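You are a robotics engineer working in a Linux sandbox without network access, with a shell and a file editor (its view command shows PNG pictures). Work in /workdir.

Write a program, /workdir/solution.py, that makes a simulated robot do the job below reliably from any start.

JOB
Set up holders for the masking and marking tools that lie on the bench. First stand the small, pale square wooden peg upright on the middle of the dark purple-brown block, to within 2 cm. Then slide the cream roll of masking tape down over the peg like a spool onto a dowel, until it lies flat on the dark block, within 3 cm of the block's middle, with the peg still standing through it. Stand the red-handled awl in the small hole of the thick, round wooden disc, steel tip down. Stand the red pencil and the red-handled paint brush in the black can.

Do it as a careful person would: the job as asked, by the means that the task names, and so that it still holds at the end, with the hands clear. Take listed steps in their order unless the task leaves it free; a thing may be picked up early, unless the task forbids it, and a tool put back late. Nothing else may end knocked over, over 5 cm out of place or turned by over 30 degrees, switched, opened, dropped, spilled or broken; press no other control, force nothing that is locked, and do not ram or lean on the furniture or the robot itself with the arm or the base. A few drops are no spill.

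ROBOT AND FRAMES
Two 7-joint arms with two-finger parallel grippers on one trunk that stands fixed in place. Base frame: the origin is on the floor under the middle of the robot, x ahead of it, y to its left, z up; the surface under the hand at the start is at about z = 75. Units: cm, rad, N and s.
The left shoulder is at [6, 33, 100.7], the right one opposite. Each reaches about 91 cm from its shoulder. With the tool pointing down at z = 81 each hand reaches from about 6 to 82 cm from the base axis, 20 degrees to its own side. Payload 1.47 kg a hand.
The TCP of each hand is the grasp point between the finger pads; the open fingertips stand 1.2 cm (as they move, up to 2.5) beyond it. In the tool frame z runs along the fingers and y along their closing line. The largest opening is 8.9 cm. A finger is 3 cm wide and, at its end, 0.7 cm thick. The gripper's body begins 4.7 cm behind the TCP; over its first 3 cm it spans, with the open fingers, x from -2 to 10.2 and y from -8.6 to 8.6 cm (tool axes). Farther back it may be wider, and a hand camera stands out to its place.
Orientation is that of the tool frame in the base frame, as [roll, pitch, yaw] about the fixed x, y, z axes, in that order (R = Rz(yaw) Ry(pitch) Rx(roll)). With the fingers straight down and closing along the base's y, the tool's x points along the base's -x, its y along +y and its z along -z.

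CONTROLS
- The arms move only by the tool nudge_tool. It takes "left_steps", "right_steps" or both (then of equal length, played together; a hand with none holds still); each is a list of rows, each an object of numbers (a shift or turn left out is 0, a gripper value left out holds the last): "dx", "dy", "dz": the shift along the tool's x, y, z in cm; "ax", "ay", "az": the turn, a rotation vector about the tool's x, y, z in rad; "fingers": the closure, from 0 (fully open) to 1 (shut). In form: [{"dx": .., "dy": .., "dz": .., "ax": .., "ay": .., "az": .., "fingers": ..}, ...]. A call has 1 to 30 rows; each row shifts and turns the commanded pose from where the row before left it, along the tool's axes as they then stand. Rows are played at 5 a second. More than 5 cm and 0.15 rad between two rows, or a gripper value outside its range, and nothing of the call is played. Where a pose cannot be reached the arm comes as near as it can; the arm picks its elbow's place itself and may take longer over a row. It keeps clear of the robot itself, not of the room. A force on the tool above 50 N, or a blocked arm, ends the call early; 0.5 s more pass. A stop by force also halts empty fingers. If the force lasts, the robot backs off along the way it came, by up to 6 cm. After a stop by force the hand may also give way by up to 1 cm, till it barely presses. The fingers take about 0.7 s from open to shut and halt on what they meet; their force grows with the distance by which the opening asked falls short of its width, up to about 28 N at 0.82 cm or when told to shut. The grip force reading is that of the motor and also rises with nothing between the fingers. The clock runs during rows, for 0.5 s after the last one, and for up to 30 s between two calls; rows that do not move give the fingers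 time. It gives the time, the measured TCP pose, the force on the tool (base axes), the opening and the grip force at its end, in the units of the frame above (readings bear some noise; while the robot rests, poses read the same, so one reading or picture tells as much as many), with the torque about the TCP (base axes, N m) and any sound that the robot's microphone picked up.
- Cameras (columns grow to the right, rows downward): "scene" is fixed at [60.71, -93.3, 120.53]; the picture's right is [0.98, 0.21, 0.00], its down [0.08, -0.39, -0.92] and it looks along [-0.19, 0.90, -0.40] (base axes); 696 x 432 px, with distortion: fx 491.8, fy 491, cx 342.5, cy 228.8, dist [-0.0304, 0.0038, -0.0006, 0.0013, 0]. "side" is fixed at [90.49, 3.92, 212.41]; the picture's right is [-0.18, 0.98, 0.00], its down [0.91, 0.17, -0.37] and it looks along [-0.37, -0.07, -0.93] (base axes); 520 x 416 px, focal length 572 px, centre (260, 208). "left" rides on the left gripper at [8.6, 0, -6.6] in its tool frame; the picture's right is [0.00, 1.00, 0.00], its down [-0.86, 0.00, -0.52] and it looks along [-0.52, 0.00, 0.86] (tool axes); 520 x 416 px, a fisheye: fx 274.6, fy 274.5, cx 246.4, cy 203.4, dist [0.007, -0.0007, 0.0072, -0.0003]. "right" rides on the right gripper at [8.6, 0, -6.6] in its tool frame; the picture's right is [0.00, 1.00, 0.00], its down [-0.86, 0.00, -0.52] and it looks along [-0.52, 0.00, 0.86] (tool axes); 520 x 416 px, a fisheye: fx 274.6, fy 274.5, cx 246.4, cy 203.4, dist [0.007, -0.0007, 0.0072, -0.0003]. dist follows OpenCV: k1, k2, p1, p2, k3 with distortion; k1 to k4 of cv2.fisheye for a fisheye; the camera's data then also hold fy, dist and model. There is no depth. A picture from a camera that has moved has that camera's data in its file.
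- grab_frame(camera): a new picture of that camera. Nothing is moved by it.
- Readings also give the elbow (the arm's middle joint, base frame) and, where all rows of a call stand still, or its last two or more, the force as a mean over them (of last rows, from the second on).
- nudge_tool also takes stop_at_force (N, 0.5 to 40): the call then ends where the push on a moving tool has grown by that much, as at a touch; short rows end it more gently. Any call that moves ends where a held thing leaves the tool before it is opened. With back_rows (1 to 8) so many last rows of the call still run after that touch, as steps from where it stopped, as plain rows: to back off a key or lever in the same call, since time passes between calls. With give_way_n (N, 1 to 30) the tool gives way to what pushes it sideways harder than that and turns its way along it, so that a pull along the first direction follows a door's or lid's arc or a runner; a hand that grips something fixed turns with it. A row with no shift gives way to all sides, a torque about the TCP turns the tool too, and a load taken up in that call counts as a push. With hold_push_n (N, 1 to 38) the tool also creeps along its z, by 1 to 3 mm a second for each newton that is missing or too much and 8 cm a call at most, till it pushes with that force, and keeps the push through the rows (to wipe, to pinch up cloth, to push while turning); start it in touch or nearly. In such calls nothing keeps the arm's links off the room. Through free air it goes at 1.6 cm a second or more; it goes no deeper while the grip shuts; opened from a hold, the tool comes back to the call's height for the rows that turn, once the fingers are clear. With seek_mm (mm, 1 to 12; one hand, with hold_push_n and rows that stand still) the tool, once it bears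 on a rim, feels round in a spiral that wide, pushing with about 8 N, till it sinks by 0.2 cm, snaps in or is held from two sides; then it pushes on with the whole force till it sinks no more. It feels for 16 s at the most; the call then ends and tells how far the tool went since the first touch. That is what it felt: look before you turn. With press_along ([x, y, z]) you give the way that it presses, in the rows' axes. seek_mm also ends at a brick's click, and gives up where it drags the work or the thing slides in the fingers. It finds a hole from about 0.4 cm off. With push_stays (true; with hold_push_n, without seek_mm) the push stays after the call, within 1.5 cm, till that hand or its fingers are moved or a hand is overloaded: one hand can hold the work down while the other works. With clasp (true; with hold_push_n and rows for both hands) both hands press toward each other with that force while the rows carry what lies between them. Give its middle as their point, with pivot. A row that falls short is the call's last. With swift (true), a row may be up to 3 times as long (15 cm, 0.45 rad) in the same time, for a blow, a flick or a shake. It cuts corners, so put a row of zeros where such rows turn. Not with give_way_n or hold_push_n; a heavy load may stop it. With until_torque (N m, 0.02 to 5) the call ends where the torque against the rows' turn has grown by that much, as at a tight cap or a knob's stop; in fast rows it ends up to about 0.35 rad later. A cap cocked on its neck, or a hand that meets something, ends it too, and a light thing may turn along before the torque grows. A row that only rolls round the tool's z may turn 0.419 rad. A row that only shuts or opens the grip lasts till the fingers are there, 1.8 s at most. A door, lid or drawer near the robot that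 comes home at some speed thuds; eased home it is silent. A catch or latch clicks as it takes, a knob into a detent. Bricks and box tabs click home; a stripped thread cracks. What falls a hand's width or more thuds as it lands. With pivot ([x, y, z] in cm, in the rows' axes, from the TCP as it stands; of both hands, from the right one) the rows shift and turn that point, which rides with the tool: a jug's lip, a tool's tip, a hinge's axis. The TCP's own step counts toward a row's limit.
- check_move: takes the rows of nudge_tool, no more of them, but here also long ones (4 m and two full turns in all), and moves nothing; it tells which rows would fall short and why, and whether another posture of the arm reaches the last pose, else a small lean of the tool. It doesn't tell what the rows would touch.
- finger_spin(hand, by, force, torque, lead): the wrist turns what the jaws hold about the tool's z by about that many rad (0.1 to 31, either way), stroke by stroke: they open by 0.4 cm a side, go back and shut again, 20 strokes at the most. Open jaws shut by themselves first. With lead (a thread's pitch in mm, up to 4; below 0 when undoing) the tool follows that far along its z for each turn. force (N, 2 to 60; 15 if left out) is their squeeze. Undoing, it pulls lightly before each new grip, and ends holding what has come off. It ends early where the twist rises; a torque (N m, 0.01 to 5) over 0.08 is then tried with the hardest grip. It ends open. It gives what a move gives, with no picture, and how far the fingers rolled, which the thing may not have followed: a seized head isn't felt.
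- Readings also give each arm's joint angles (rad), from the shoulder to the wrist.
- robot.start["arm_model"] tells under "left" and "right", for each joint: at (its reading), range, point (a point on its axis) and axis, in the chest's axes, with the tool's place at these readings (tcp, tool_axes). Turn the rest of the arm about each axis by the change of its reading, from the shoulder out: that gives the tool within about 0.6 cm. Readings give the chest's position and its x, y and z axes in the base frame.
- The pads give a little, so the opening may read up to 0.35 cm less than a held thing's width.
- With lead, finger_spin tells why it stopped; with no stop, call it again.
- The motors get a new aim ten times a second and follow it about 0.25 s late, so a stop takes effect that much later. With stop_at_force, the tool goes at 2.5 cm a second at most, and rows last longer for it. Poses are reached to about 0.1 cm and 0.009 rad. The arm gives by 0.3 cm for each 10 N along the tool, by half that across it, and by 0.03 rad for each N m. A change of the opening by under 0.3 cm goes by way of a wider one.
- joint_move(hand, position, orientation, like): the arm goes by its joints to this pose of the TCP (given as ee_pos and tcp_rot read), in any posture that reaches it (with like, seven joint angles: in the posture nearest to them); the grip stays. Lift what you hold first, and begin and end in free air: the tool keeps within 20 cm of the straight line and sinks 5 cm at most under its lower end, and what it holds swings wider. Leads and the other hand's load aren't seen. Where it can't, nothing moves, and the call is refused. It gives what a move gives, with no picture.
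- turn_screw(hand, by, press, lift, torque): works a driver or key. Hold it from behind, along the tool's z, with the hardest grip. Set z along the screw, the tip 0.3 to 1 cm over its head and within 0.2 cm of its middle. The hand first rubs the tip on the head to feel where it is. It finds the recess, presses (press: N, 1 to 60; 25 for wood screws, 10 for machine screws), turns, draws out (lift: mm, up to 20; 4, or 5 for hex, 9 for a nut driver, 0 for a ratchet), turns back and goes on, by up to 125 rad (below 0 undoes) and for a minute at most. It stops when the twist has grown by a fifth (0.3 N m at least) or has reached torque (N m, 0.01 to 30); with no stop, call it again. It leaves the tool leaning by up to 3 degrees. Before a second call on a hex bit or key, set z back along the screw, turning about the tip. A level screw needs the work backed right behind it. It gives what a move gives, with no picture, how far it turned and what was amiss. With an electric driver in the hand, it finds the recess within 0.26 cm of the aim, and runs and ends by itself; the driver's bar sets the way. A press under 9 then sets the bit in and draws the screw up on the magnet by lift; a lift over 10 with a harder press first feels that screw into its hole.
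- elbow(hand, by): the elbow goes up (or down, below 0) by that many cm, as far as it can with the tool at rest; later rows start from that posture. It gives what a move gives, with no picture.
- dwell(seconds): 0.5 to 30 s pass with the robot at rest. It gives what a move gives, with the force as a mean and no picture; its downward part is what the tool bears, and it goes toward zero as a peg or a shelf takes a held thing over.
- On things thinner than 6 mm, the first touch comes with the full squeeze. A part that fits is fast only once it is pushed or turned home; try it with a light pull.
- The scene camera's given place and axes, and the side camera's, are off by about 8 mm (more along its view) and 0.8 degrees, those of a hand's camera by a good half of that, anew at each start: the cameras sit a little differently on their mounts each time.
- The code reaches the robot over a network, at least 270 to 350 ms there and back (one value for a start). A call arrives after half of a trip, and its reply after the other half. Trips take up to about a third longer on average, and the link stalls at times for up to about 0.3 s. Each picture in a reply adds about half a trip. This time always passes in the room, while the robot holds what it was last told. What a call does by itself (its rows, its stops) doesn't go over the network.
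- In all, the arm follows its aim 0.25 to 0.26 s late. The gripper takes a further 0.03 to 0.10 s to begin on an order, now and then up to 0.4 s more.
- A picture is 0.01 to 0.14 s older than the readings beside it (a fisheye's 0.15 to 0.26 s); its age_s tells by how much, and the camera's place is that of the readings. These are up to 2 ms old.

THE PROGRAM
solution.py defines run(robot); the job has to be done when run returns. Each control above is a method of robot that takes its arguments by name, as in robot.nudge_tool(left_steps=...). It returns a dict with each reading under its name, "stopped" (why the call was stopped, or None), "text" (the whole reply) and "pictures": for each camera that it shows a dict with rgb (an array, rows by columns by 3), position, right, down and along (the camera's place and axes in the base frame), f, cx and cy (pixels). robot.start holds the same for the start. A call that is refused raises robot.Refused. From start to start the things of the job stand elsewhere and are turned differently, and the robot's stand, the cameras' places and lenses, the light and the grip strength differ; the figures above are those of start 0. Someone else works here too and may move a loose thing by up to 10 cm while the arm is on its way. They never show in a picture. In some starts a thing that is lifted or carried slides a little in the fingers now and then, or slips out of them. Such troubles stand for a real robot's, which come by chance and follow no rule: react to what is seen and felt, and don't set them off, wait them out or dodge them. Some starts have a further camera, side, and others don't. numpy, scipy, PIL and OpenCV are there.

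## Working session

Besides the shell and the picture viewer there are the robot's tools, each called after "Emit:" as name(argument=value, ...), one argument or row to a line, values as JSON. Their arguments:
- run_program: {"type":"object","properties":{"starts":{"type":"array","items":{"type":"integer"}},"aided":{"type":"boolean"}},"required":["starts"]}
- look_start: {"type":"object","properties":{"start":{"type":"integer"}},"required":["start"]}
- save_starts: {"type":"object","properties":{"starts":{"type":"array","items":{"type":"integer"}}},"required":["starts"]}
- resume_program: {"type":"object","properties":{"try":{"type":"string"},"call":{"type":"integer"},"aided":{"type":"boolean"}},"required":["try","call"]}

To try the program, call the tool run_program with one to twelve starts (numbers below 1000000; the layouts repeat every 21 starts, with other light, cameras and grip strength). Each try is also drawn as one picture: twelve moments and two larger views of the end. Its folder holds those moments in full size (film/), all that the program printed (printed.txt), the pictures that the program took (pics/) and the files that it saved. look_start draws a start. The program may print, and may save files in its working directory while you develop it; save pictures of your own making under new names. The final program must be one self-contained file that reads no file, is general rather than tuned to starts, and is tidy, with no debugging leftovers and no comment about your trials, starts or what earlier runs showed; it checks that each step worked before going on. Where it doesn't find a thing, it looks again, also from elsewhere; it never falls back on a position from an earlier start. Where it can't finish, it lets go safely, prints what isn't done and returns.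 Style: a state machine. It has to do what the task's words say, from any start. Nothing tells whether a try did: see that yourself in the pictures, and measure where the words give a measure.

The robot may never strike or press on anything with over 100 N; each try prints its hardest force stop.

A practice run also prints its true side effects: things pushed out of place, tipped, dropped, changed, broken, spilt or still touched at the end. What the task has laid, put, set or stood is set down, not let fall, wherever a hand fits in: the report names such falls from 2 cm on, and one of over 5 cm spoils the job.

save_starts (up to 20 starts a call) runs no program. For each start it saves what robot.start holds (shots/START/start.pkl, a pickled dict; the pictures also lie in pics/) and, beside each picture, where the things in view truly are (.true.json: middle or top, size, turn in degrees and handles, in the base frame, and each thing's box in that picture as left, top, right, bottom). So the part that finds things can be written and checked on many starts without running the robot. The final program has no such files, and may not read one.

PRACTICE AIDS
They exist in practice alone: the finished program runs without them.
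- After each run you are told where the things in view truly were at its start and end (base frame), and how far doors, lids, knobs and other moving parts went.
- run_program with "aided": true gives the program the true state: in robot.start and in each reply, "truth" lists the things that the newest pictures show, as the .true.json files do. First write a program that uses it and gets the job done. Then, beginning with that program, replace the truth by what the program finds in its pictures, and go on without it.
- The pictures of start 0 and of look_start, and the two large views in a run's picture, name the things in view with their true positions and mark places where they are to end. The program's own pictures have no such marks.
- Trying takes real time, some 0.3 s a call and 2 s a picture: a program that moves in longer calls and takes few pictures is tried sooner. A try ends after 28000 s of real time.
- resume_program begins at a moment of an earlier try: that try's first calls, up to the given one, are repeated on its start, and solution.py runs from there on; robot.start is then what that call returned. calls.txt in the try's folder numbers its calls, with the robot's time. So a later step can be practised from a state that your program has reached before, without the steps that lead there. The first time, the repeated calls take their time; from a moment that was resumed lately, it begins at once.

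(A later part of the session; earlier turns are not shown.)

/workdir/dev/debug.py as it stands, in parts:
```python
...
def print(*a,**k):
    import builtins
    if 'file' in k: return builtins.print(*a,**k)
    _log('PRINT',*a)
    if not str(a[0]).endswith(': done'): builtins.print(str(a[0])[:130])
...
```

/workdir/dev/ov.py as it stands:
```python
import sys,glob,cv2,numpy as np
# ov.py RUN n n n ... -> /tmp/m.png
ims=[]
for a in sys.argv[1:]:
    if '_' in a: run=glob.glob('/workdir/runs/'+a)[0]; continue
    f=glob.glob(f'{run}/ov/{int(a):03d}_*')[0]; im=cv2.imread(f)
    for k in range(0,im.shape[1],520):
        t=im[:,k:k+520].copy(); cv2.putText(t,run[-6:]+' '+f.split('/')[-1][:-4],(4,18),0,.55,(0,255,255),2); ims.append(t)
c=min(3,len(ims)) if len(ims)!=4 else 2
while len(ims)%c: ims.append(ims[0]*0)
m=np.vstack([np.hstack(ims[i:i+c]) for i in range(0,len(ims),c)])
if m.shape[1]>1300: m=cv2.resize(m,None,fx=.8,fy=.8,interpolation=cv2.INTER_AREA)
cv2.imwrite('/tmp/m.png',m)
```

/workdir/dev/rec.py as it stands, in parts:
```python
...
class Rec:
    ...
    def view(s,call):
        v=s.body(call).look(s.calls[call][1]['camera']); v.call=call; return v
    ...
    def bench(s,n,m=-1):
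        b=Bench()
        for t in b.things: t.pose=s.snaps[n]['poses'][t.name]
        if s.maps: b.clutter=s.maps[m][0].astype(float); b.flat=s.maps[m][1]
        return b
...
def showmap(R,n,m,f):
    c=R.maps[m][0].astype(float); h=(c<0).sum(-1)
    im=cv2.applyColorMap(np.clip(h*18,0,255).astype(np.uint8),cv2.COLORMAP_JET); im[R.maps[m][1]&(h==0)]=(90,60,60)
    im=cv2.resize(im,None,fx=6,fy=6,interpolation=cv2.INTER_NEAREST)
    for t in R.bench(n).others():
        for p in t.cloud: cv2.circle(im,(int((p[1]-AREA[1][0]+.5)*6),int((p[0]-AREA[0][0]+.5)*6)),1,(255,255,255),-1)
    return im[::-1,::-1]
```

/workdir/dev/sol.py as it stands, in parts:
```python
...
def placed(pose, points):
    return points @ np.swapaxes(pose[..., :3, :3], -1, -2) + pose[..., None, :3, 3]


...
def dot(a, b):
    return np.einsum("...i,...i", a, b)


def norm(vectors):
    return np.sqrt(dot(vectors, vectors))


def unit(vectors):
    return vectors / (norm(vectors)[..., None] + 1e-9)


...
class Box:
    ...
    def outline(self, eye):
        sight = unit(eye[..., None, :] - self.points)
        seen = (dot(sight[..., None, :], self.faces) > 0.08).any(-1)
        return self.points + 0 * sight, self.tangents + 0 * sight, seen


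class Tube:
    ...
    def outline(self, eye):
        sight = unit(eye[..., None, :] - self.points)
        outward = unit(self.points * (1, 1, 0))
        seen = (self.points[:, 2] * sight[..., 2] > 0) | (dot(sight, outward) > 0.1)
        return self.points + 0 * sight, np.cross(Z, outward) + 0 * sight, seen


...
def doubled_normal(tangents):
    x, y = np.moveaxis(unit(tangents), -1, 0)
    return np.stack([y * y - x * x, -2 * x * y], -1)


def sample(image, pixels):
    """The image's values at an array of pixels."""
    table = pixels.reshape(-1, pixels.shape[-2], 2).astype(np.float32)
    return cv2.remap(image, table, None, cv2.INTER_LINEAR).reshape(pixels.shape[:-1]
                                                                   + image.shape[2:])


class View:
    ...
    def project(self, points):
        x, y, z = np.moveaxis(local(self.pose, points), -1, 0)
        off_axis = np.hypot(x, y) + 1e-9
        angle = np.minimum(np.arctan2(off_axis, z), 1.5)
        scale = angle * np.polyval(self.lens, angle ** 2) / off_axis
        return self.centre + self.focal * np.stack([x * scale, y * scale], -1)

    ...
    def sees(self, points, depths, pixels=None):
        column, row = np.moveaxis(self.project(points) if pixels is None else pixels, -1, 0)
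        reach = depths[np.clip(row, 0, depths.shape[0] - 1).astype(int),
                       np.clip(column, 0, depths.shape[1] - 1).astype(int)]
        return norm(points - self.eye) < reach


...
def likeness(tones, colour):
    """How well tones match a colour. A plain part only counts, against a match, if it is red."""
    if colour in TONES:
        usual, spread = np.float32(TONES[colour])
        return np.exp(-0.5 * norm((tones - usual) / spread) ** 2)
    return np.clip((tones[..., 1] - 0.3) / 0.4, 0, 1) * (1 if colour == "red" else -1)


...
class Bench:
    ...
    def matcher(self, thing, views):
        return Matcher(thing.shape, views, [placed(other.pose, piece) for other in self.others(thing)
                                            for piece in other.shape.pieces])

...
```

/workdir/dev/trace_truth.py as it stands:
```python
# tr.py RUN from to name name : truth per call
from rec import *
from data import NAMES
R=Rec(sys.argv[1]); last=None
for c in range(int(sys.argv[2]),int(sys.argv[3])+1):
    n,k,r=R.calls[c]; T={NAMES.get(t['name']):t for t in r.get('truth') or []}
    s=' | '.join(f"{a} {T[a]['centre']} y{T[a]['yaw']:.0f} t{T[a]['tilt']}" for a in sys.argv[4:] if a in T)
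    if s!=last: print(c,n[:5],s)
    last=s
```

View /tmp/m.png

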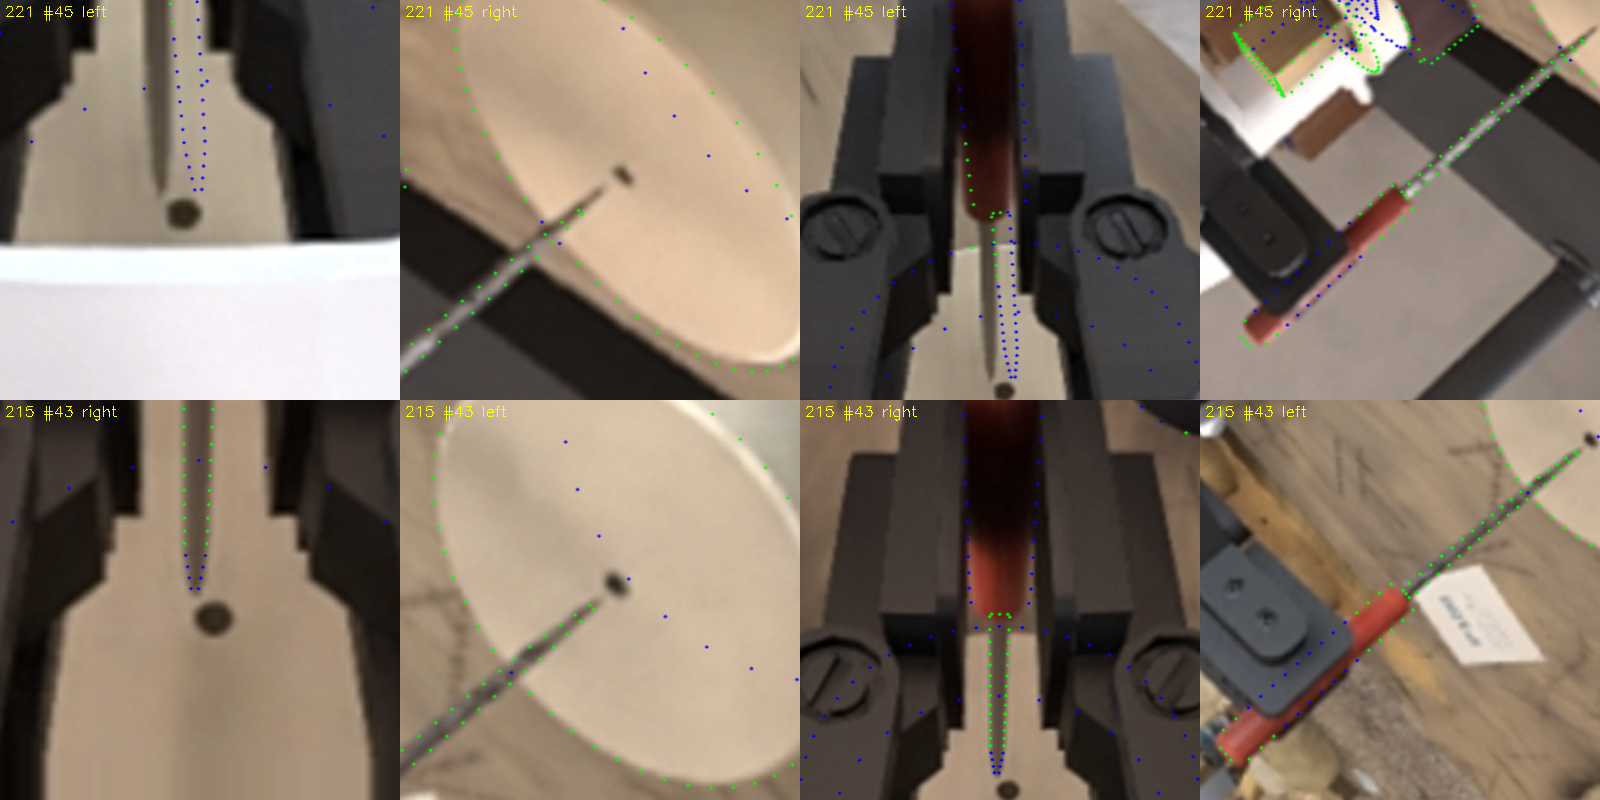

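```bash
cd /workdir/dev; grep -E "grip peg| aim |nudge" ../runs/011_start216/log.txt | sed -n 4,22p | sed 's/STOP.*/STOP/' | cut -c1-215; grep -E "^\[1[67][0-9] " ../runs/011_start219/log.txt | grep -E "aim|#" | head -8 | cut -c1-180; grep -E "grip pencil" ../runs/011_start217/log.txt | head -4 | cut -c1-200
```

```text
[43 103s]    nudge left 8 {'stop_at_force': 5} p [65.42, 6.54, 86.28] F [-0.8, -0.5, 0.6] w 7.27   
[45 107s]    nudge left 13 {'stop_at_force': 4} p [65.35, 6.28, 80.97] F [0.0, -0.2, -0.2] w 7.27   
[46 108s]    nudge left 1 {'stop_at_force': 4} p [65.33, 6.49, 80.8] F [-0.7, 0.2, 0.2] w 7.27   
[47 110s]    nudge left 1  p [65.33, 6.53, 80.77] F [0.7, 0.5, -0.4] w 4.1   
[48 113s]    nudge left 7  p [65.27, 6.62, 86.1] F [-0.6, 0.5, -1.6] w 4.1   
[49 115s]    nudge left 8  p [65.39, 6.23, 97.05] F [1.0, 0.0, -1.0] w 4.1   
[50 115s]  #11 grip peg True [0.41] moved [-0.21, 0.13, 0.08] 2.6deg at [65.18, 6.36, 95.23] x[-0.83, 0.55, -0.01] z[-0.03, -0.02, 1.0] | true+0 err [-0.32, 0.16, 2.13] yaw -32.0 tilt 5
[54 126s]  aim right True d 27 dir [-0.47, -0.81, 0.34]
[56 126s]  #13 grip peg True [0.34] moved [0.43, -0.15, -0.32] 7.4deg at [42.5, 16.1, 90.1] x[-0.86, 0.5, -0.13] z[-0.12, 0.04, 0.99] | true+0 err [0.2, 0.1, 1.8] yaw -29.0 tilt 7
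[57 132s]    nudge left 5 {'stop_at_force': 5} p [42.23, 16.3, 87.76] F [0.5, 0.2, 1.4] w 4.1  STOP
[58 133s]    nudge left 4  p [42.05, 16.43, 92.6] F [0.5, -0.1, 0.1] w 4.1   
[63 146s]  aim right True d 27 dir [-0.47, -0.81, 0.34]
[65 146s]  #15 grip peg True [0.34] moved [0.01, 0.02, -0.02] 0.4deg at [42.08, 16.31, 90.43] x[-0.86, 0.5, 0.0] z[0.0, 0.01, 1.0] | true+0 err [0.38, 0.01, 1.83] yaw -29.0 tilt 14
[66 152s]    nudge left 5 {'stop_at_force': 5} p [42.08, 16.29, 87.75] F [0.4, 0.6, -0.1] w 4.1  STOP
[67 154s]    nudge left 4  p [42.23, 16.49, 92.56] F [-0.3, 0.2, -0.2] w 4.1   
[72 166s]  aim right True d 27 dir [-0.47, -0.81, 0.34]
[74 166s]  #17 grip peg True [0.35] moved [-0.05, 0.03, -0.06] 0.7deg at [42.08, 16.36, 90.37] x[-0.86, 0.51, -0.01] z[-0.01, 0.0, 1.0] | true+0 err [0.38, 0.06, 1.67] yaw -29.0 tilt 14
[75 171s]    nudge left 5 {'stop_at_force': 5} p [42.19, 16.11, 87.77] F [-0.2, 0.2, 0.0] w 4.1  STOP
[76 173s]    nudge left 4  p [42.25, 16.2, 92.44] F [-0.4, 0.1, -0.6] w 4.1   
[160 335s]  #46 grip pencil True [0.72] moved [-0.03, 0.11, -0.6] 5.8deg at [58.99, -39.74, 88.74] x[0.35, 0.93, -0.1] | true+0 err [-0.01, 0.26, -0.56] yaw 69.0 tilt 1
[164 346s]  aim left True d 34 dir [0.41, 0.71, 0.58]
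[166 346s]  #47 follow can True [0.75] moved [0.05, -0.01, 0.0] 0.0deg at [61.87, -17.66, 81.0] x[1.0, 0.0, 0.0] z[0.0, 0.0, 1.0] | true+0 err [0.07, 0.04, 0.0] yaw -180.0 tilt 0
[166 346s]  #48 grip pencil True [0.78] moved [-0.13, 0.39, 0.2] 4.6deg at [63.46, -17.6, 101.89] x[-0.19, 0.34, -0.92] | true+0 err [-0.04, 0.0, -0.11] yaw 119.0 tilt 67
[169 352s]  #49 follow can True [0.72] moved [0.02, -0.02, 0.0] 0.0deg at [61.9, -17.68, 81.0] x[1.0, 0.0, 0.0] z[0.0, 0.0, 1.0] | true+0 err [0.1, 0.02, 0.0] yaw -180.0 tilt 0
[169 352s]  #50 grip pencil True [0.73] moved [0.02, -0.08, -0.02] 0.4deg at [63.63, -18.07, 96.59] x[-0.15, 0.26, -0.95] | true+0 err [-0.07, 0.03, -0.11] yaw 120.0 tilt 72
[178 382s]  aim right True d 27 dir [-0.44, -0.37, 0.82]
[187 429s]  #54 grip pencil True [0.22, 0.55] moved [4.81, 2.8, -4.63] 57.8deg at [64.25, -47.49, 84.61] x[-0.48, -0.23, -0.85] | true+0 err [4.65, 2.71, -4.69] yaw -152.0 tilt 3
[192 438s]  #56 grip pencil False [0.31, 0.31] moved [0.0, 0.0, 0.0] 0.0deg at [63.16, -29.46, 101.7] x[-0.24, -0.2, -0.95] | true+0 err [4.76, 4.14, -3.2] yaw -139.0 tilt 15
[199 457s]  #58 grip pencil True [0.32, 0.76] moved [-4.65, -5.37, 3.23] 59.5deg at [58.52, -34.8, 104.93] x[-0.67, -0.71, -0.22] | true+0 err [0.12, -1.2, 0.03] yaw -139.0 tilt 15
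[206 477s]  #60 grip pencil True [0.42] moved [-0.13, 0.11, -0.43] 1.2deg at [60.93, -28.64, 101.28] x[-0.05, -0.3, -0.95] | true+0 err [0.73, -0.34, -1.12] yaw -119.0 tilt 73
```

```bash
cd /workdir/dev; grep -E "aim|#" ../runs/011_start219/log.txt | grep -B3 -m1 "can False" | cut -c1-180; grep -E "grip |== " ../runs/011_start219/log.txt | grep -A3 "grip brush" | head -3 | cut -c1-200; grep "follow can False" ../runs/011_start219/log.txt | cut -c1-60 | head -3; grep -E "^\[18[0-8] " ../runs/011_start217/log.txt | cut -c1-150 | grep nudge; python3 trace_truth.py 011_start217 183 200 pencil
```

```text
[188 410s]  #54 follow brush True [0.62] moved [0.11, 0.07, 0.0] 0.9deg at [51.42, -35.99, 75.52] x[0.12, -0.99, 0.0] | true+0 err [0.12, 0.01, -0.18] yaw -83.0 tilt 0
[195 422s]  #55 grip brush True [0.56] moved [0.1, 0.19, 0.98] 9.2deg at [51.37, -35.57, 90.67] x[0.13, -0.98, 0.16] | true+0 err [0.27, 0.23, 0.87] yaw -85.0 tilt 2
[199 432s]  aim left False d 75 dir [-0.32, 0.89, 0.33]
[201 432s]  #56 search can False [0.09, 0.08, 0.07] moved [0.0, 0.0, 0.0] 0.0deg at [61.81, -17.63, 81.0] x[1.0, 0.0, 0.0] z[0.0, 0.0, 1.0] | true+0 err [0.01, 0.07, 0.0] yaw -180.
[195 422s]  #55 grip brush True [0.56] moved [0.1, 0.19, 0.98] 9.2deg at [51.37, -35.57, 90.67] x[0.13, -0.98, 0.16] | true+0 err [0.27, 0.23, 0.87] yaw -85.0 tilt 2
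[195 422s]  grip [-6.13, 0.12, 1.07] x [-0.99, 0.02, -0.16] z [0.16, 0.0, -0.99] goal [50.65, -29.74, 77.57]
[195 422s] == carry stand the brush in the can
[201 432s]  #57 follow can False [0.0, 0.09, 0.08, 0.07] mov
[204 437s]  #59 follow can False [0.0, 0.09, 0.09, 0.07] mov
[207 442s]  #61 follow can False [0.0, 0.09, 0.09, 0.08] mov
[181 420s]    nudge right 7 {'stop_at_force': 4} p [64.81, -47.33, 77.88] F [0.3, 0.2, -0.2] w 2.56   
[182 422s]    nudge right 9 {'stop_at_force': 2.5} p [64.85, -47.37, 77.52] F [0.0, 0.6, 0.2] w 2.56  STOP stopped in row 7 (right hand): the force on
[183 423s]    nudge right 1  p [64.84, -47.37, 77.6] F [-0.3, -0.5, -0.6] w 2.56   
[184 424s]    nudge right 1  p [64.85, -47.37, 77.61] F [0.4, 0.1, -0.4] w 0.74   
[185 426s]    nudge right 4  p [64.74, -47.42, 80.53] F [0.0, 0.2, 0.0] w 0.74   
[186 429s]    nudge right 8  p [64.81, -47.4, 91.43] F [-1.1, -0.9, -0.2] w 0.74   
183 nudge pencil [59.6, -50.1, 75.4] y-152 t0
184 nudge pencil [59.6, -50.2, 75.4] y-151 t3
185 nudge pencil [59.5, -50.2, 78.3] y-152 t3
186 nudge pencil [59.6, -50.2, 89.3] y-152 t3
188 joint pencil [58.3, -33.6, 105.0] y-139 t14
189 joint pencil [58.4, -33.7, 104.9] y-139 t15
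191 grab_ pencil [58.4, -33.6, 104.9] y-139 t15
```

```bash
cd /workdir/dev; python3 ov.py 011_start216 11 15 011_start217 54 011_start219 55 011_start213 11
```

```text
(no output)
```

View /tmp/m.png

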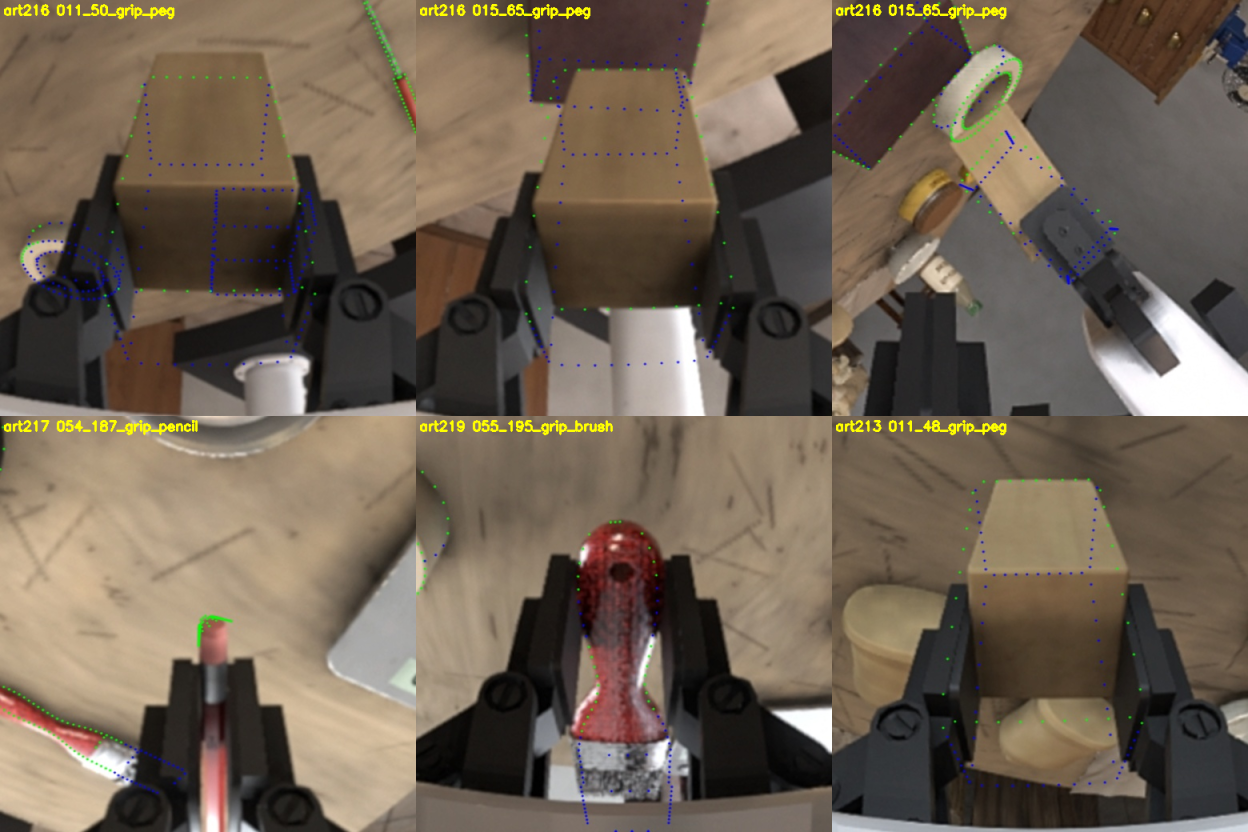

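```bash
cd /workdir/dev; grep -E "^\[(22[1-5]|23[4-9]|24[01]) " ../runs/011_start215/log.txt | grep -E "nudge|grip \[" | sed 's/STOP.*/STOP/' | cut -c1-150; python3 trace_truth.py 011_start215 180 247 can | head; python3 trace_truth.py 011_start215 220 241 pencil brush; grep -h "locate pencil" ../runs/011*/log.txt | sed 's/moved.*deg//' | cut -c1-170
```

```text
[221 478s]  grip [-6.4, 0.01, 1.76] x [-1.0, -0.01, -0.02] z [0.02, -0.05, -1.0] goal [58.83, 5.81, 90.55]
[222 487s]    nudge right 30 {'stop_at_force': 3} p [59.07, 5.95, 94.76] F [0.2, -0.3, -0.1] w 2.46   
[223 490s]    nudge right 12 {'stop_at_force': 3} p [59.11, 5.84, 91.88] F [-0.2, -0.2, 0.8] w 2.46  STOP
[224 494s]    nudge right 12  p [59.19, 5.86, 108.68] F [-0.6, 0.0, -0.5] w 2.46   
[234 511s]  grip [-6.43, -0.03, 1.82] x [-1.0, -0.02, -0.01] z [0.01, -0.09, -1.0] goal [57.95, 6.33, 90.6]
[235 520s]    nudge right 30 {'stop_at_force': 3} p [58.04, 6.48, 94.51] F [-0.3, 0.2, 0.2] w 2.46   
[236 524s]    nudge right 11 {'stop_at_force': 3} p [57.95, 6.49, 91.22] F [0.5, -0.4, 0.6] w 2.46   
[237 526s]    nudge right 14 {'stop_at_force': 3} p [58.1, 6.36, 90.56] F [0.3, 0.2, 0.7] w 2.46  STOP
[238 528s]    nudge right 1  p [57.95, 6.47, 90.53] F [-0.4, -0.1, 0.9] w 4.07   
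[239 530s]    nudge right 7  p [57.98, 6.45, 93.04] F [0.4, -0.2, -0.2] w 4.07   
[240 533s]    nudge right 11  p [58.01, 6.5, 108.63] F [0.5, 0.3, -0.5] w 4.07   
180 joint can [57.9, 6.7, 81.0] y22 t0
222 nudge can [57.2, 7.3, 81.0] y24 t0
223 nudge can [57.2, 7.4, 81.0] y24 t0
238 nudge can [57.2, 7.3, 81.0] y24 t0
220 grab_ pencil [57.4, 7.3, 82.5] y-45 t55 | brush [58.8, 6.0, 97.0] y139 t73
222 nudge pencil [55.6, 8.8, 83.1] y-58 t66 | brush [59.2, 5.9, 88.0] y140 t75
223 nudge pencil [55.1, 9.2, 83.4] y-71 t73 | brush [59.2, 5.9, 85.2] y141 t74
224 nudge pencil [55.1, 9.2, 83.4] y-72 t73 | brush [59.2, 5.8, 102.0] y142 t74
225 joint pencil [55.1, 9.2, 83.4] y-72 t73 | brush [59.2, 5.9, 102.0] y142 t74
227 joint pencil [55.1, 9.2, 83.4] y-72 t73 | brush [58.9, 5.8, 102.0] y142 t74
232 nudge pencil [55.1, 9.2, 83.4] y-72 t73 | brush [58.0, 6.4, 96.9] y145 t73
235 nudge pencil [54.8, 9.2, 83.5] y-83 t78 | brush [58.1, 6.6, 87.8] y142 t73
236 nudge pencil [57.1, 8.6, 82.5] y-142 t105 | brush [58.0, 6.6, 84.5] y141 t73
237 nudge pencil [57.2, 8.5, 82.5] y-144 t107 | brush [58.0, 6.6, 83.9] y142 t72
238 nudge pencil [57.2, 8.5, 82.5] y-144 t107 | brush [58.8, 6.1, 83.4] y144 t64
[199 433s]  #56 locate pencil True [0.66, 0.79]  at [60.51, -11.48, 82.62] x[-0.1, 0.57, -0.81] | true+0 err [0.01, 0.02, 0.12] yaw 100.0 tilt 56
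[220 487s]  #64 locate pencil True [0.69, 0.78]  at [60.33, -16.87, 82.59] x[-0.12, -0.57, -0.82] | true+0 err [-0.07, 0.03, 0.09] yaw -102.0 tilt 109
[176 372s]  #49 locate pencil True [0.71, 0.74]  at [46.64, -19.78, 82.56] x[0.18, 0.54, -0.83] | true+0 err [-0.06, 0.12, -0.04] yaw 72.0 tilt 62
[199 421s]  #60 locate pencil True [0.71, 0.78]  at [57.38, 7.32, 82.36] x[0.41, -0.4, -0.82] | true+0 err [-0.02, 0.02, -0.14] yaw -45.0 tilt 55
[223 519s]  #65 locate pencil True [0.66, 0.69]  at [62.88, -30.04, 82.6] x[-0.55, -0.2, -0.81] | true+0 err [-0.12, -0.04, 0.2] yaw -159.0 tilt 85
[180 404s]  #52 locate pencil True [0.7, 0.8]  at [63.98, -17.26, 82.62] x[-0.4, 0.41, -0.82] | true+0 err [-0.12, -0.06, 0.12] yaw 134.0 tilt 63
[182 388s]  #52 locate pencil True [0.66, 0.79]  at [62.18, -18.33, 82.57] x[-0.08, 0.58, -0.81] | true+0 err [-0.02, 0.07, 0.07] yaw 98.0 tilt 68
[257 499s]  #94 locate pencil True [0.73, 0.69]  at [52.17, -12.98, 83.45] x[-0.17, 0.44, 0.88] | true+0 err [0.07, -0.28, 0.15] yaw 113.0 tilt 65
```

```bash
cd /workdir/dev; grep -E "^\[11[6-9] " ../runs/011_start214/log.txt | cut -c1-150; python3 ov.py 011_start214 34; python3 - <<'P'
from rec import *
R=Rec('011_start213'); a=showmap(R,48,0,0); m=cv2.imread('/tmp/m.png'); a=cv2.resize(a,None,fx=520/480,fy=520/480)[:520,400:]
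cv2.imwrite('/tmp/m.png',np.hstack([m,a]))
P
grep -E "^\[7[4-9] " ../runs/011_start215/log.txt | grep nudge | cut -c1-150;  python3 trace_truth.py 011_start215 74 80 tape
```

```text
[116 237s]    joint left 0  p [33.54, -9.42, 97.3] F [0.2, 0.3, -0.5] w 1.05 dq 0.03 q[0.4, 0.5, 0.1, 2.0, 1.3, 1.7, -2.5]  
[116 237s] == align stand the awl in the disc
[117 240s]    joint right 0  p [36.32, -29.4, 85.81] F [-0.3, 0.1, -0.1] w 2.72 dq 0.02 q[-0.5, 0.4, 0.0, 2.3, 0.8, 1.7, -1.8]  
[117 240s]  aim right True d 27 dir [0.47, -0.81, 0.34]
[119 240s]  #33 search disc False [0.17, 0.19, 0.13] moved [0.0, 0.0, 0.0] 0.0deg at [32.03, -10.89, 77.3] x[1.0, 0.0, 0.0] z[0.0, 0.0, 1.0] | true+0 
[119 240s]  #34 follow disc False [0.17, 0.17, 0.19, 0.13] moved [0.0, 0.0, 0.0] 0.0deg at [32.03, -10.89, 77.3] x[1.0, 0.0, 0.0] z[0.0, 0.0, 1.0] | t
[119 240s] !! SETBACK the disc is not where it was
[119 240s] PRINT ALIGN: the disc is not where it was
[119 240s] == recover stand the awl in the disc
[119 240s] == carry stand the awl in the disc
[74 158s]    nudge left 7 {'stop_at_force': 4} p [44.89, 20.5, 78.84] F [-0.1, 0.0, 0.1] w 4.14   
[75 159s]    nudge left 1 {'stop_at_force': 4} p [44.87, 20.56, 78.54] F [0.2, 0.0, 0.3] w 4.14   
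[76 160s]    nudge left 1  p [44.87, 20.6, 78.6] F [0.5, 0.3, -0.4] w 2.02   
[77 162s]    nudge left 4  p [44.82, 20.59, 81.57] F [0.6, 0.2, -0.8] w 2.02   
[78 164s]    nudge left 7  p [46.41, 26.14, 89.58] F [0.4, 0.5, -0.1] w 0.0   
[79 166s]    nudge left 1  p [46.48, 26.1, 89.57] F [0.3, 0.1, -0.1] w 4.13   
74 nudge tape [40.5, 21.1, 76.2] y171 t0
76 nudge tape [40.3, 21.3, 76.3] y169 t0
77 nudge tape [40.3, 21.3, 79.2] y169 t0
78 nudge tape [41.2, 24.5, 76.2] y170 t0
```

View /tmp/m.png

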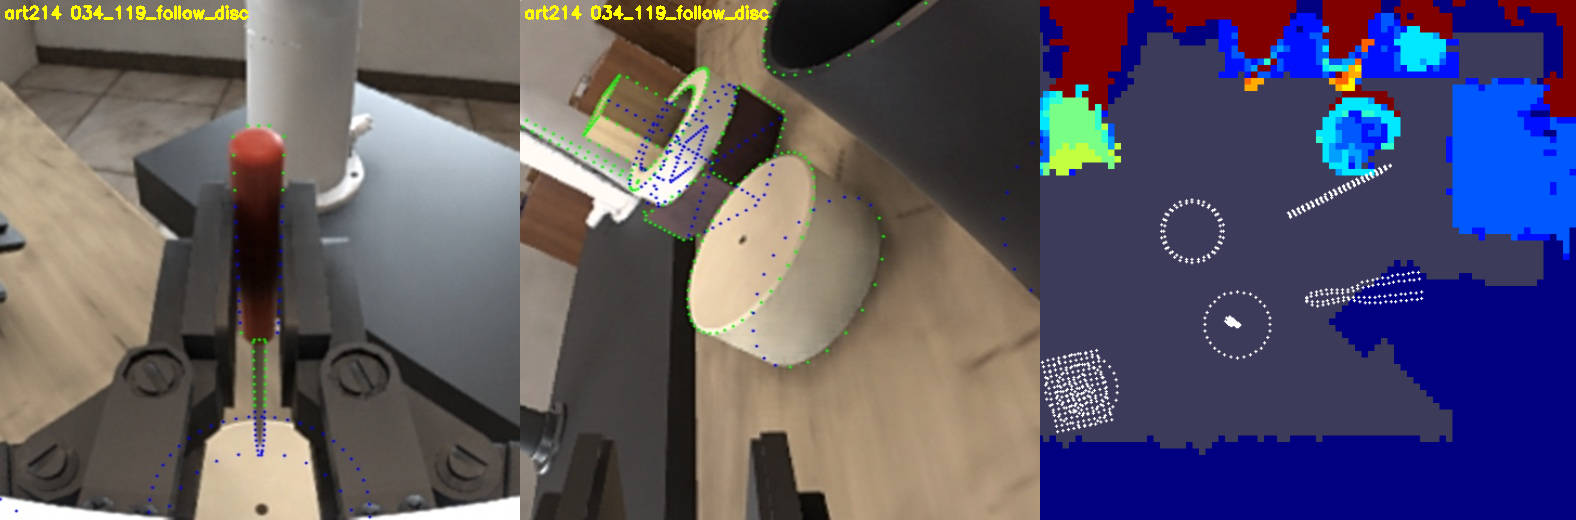

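```bash
cd /workdir/dev; cat > tones.py <<'P'
from rec import *
# tones of spots for each thing in all non-survey views
import collections
out=collections.defaultdict(list)
for d in sorted(glob.glob('/workdir/runs/011*')):
    R=Rec(d.split('/')[-1]); done=set()
    for n,s in R.snaps.items():
        if s['tag'] not in('follow','grip','locate') or len(s['calls'])>4: continue
        t=s['truth'].get(s['name']); P=s['poses'][s['name']]
        if not t or P is None or norm(P[:3,3]-t['centre'])>.5: continue
        b=R.bench(n); th=b[s['name']]
        for c in s['calls']:
            if (c,th.name) in done: continue
            done.add((c,th.name)); v=R.view(c); m=b.matcher(th,[v]); depths=m.sights[0][1]; sh=th.shape
            sp=placed(P,sh.spots); px=v.project(sp); seen=v.sees(sp,depths,px)
            if sh.normals is not None: seen&=dot(unit(v.eye-sp),sh.normals@P[:3,:3].T)>.15
            main={'brush':'red','pencil':'red','awl':'red'}.get(th.name,sh.colours[0]); seen&=sh.colours==main
            if seen.sum()<4: continue
            to=sample(v.tones,px)[seen]; _,p2,tg,se=m.outline(P,v,depths); e=(dot(sample(v.edges,p2),doubled_normal(tg))*se).sum()/(se.sum()+5)
            out[th.name].append((d[-3:],n,s['tag'],unit(v.eye-P[:3,3])[2],np.median(to,0),likeness(to,main).mean(),e,se.sum()))
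pickle.dump(dict(out),open('/tmp/tones.pkl','wb'))
for k,v in out.items():
    T=np.array([x[4] for x in v]); print(k,len(v),'tone pct',np.percentile(T,[3,50,97],axis=0).T.round(2).tolist(),'like',np.percentile([x[5] for x in v],[3,10,50]).round(2),'edge',np.percentile([x[6] for x in v if x[7]>20],[3,10,50]).round(2))
    for x in sorted(v,key=lambda x:x[5])[:3]: print('    ',x[:3],round(x[3],2),x[4].round(2),round(x[5],2),round(x[6],2),x[7])
P
time python3 tones.py
```

```text
peg 167 tone pct [[-0.68, -0.09, 0.28], [-0.03, 0.06, 0.15], [0.06, 0.15, 0.24]] like [0.28 0.35 0.59] edge [0.38 0.49 0.63]
     ('220', 11, 'grip') 0.69 [-0.63  0.15  0.26] 0.17 0.64 40
     ('214', 23, 'follow') 0.51 [-0.69  0.15  0.29] 0.2 0.54 25
     ('214', 25, 'follow') 0.51 [-0.68  0.15  0.29] 0.21 0.56 25
block 106 tone pct [[-1.57, -0.72, -0.34], [0.01, 0.15, 0.24], [-0.35, -0.25, -0.12]] like [0.25 0.39 0.65] edge [0.56 0.57 0.65]
     ('214', 27, 'follow') 0.87 [-0.38 -0.01 -0.36] 0.18 0.56 37
     ('215', 32, 'follow') 0.86 [-1.62  0.28 -0.07] 0.21 0.74 32
     ('213', 30, 'follow') 0.87 [-0.37  0.01 -0.35] 0.21 0.57 53
awl 229 tone pct [[-1.49, -0.72, -0.23], [0.79, 0.94, 1.1], [-0.12, 0.04, 0.16]] like [0.82 0.88 1.  ] edge [0.48 0.5  0.63]
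     ('213', 41, 'grip') -0.46 [-1.03  0.74 -0.06] 0.72 0.69 51
     ('213', 39, 'grip') -0.45 [-1.09  0.77 -0.05] 0.75 0.68 49
     ('211', 37, 'grip') 0.86 [-0.9   0.84  0.04] 0.77 0.64 51
pencil 70 tone pct [[-1.37, -0.55, 0.09], [0.53, 1.23, 1.7], [-0.3, -0.13, 0.06]] like [0.5  0.81 1.  ] edge [0.39 0.61 0.73]
     ('218', 31, 'follow') 0.58 [ 0.09  0.32 -0.3 ] 0.24 0.67 85
     ('210', 26, 'follow') 0.55 [ 0.49  0.35 -0.31] 0.25 0.69 76
     ('217', 53, 'follow') 0.63 [ 0.06  0.52 -0.26] 0.5 0.8 76
tape 103 tone pct [[0.37, 0.53, 0.66], [-0.23, -0.09, -0.05], [-0.29, -0.07, -0.03]] like [0.08 0.42 0.79] edge [0.48 0.58 0.73]
     ('214', 24, 'grip') 0.37 [ 0.87 -0.2  -0.29] 0.01 0.42 26
     ('214', 26, 'grip') 0.37 [ 0.85 -0.2  -0.29] 0.01 0.4 27
     ('217', 27, 'grip') 0.19 [ 0.53 -0.22 -0.28] 0.05 0.51 46
disc 106 tone pct [[0.23, 0.34, 0.44], [-0.08, -0.06, -0.02], [-0.06, -0.04, -0.01]] like [0.6  0.64 0.84] edge [0.49 0.51 0.57]
     ('214', 34, 'follow') 0.49 [1.26 0.08 0.26] 0.0 0.6 57
     ('217', 50, 'follow') 0.88 [ 0.25 -0.19 -0.14] 0.3 0.57 54
     ('221', 38, 'follow') 0.49 [ 0.22 -0.04 -0.04] 0.6 0.51 57
can 78 tone pct [[-2.19, -1.83, -1.15], [-0.21, -0.12, 0.08], [-0.39, -0.3, -0.22]] like [0.47 0.51 0.73] edge [0.58 0.61 0.68]
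     ('217', 73, 'follow') 0.81 [-1.23  0.38 -0.24] 0.33 0.62 52
     ('218', 65, 'follow') 0.79 [-1.28  0.13 -0.23] 0.37 0.72 51
     ('212', 66, 'follow') 0.84 [-2.07  0.1  -0.26] 0.46 0.57 53
brush 78 tone pct [[-0.95, -0.49, -0.22], [0.64, 1.09, 1.53], [-0.3, -0.17, 0.07]] like [0.7  0.75 0.96] edge [0.37 0.41 0.52]
     ('218', 64, 'grip') -0.27 [-0.62  0.17 -0.14] 0.18 0.32 11
     ('217', 70, 'grip') -0.13 [ 0.03  0.58 -0.2 ] 0.61 0.46 80
     ('212', 65, 'grip') 0.09 [-0.52  0.7  -0.29] 0.7 0.47 70
real	3m13.339s
user	3m2.766s
sys	0m2.026s
```

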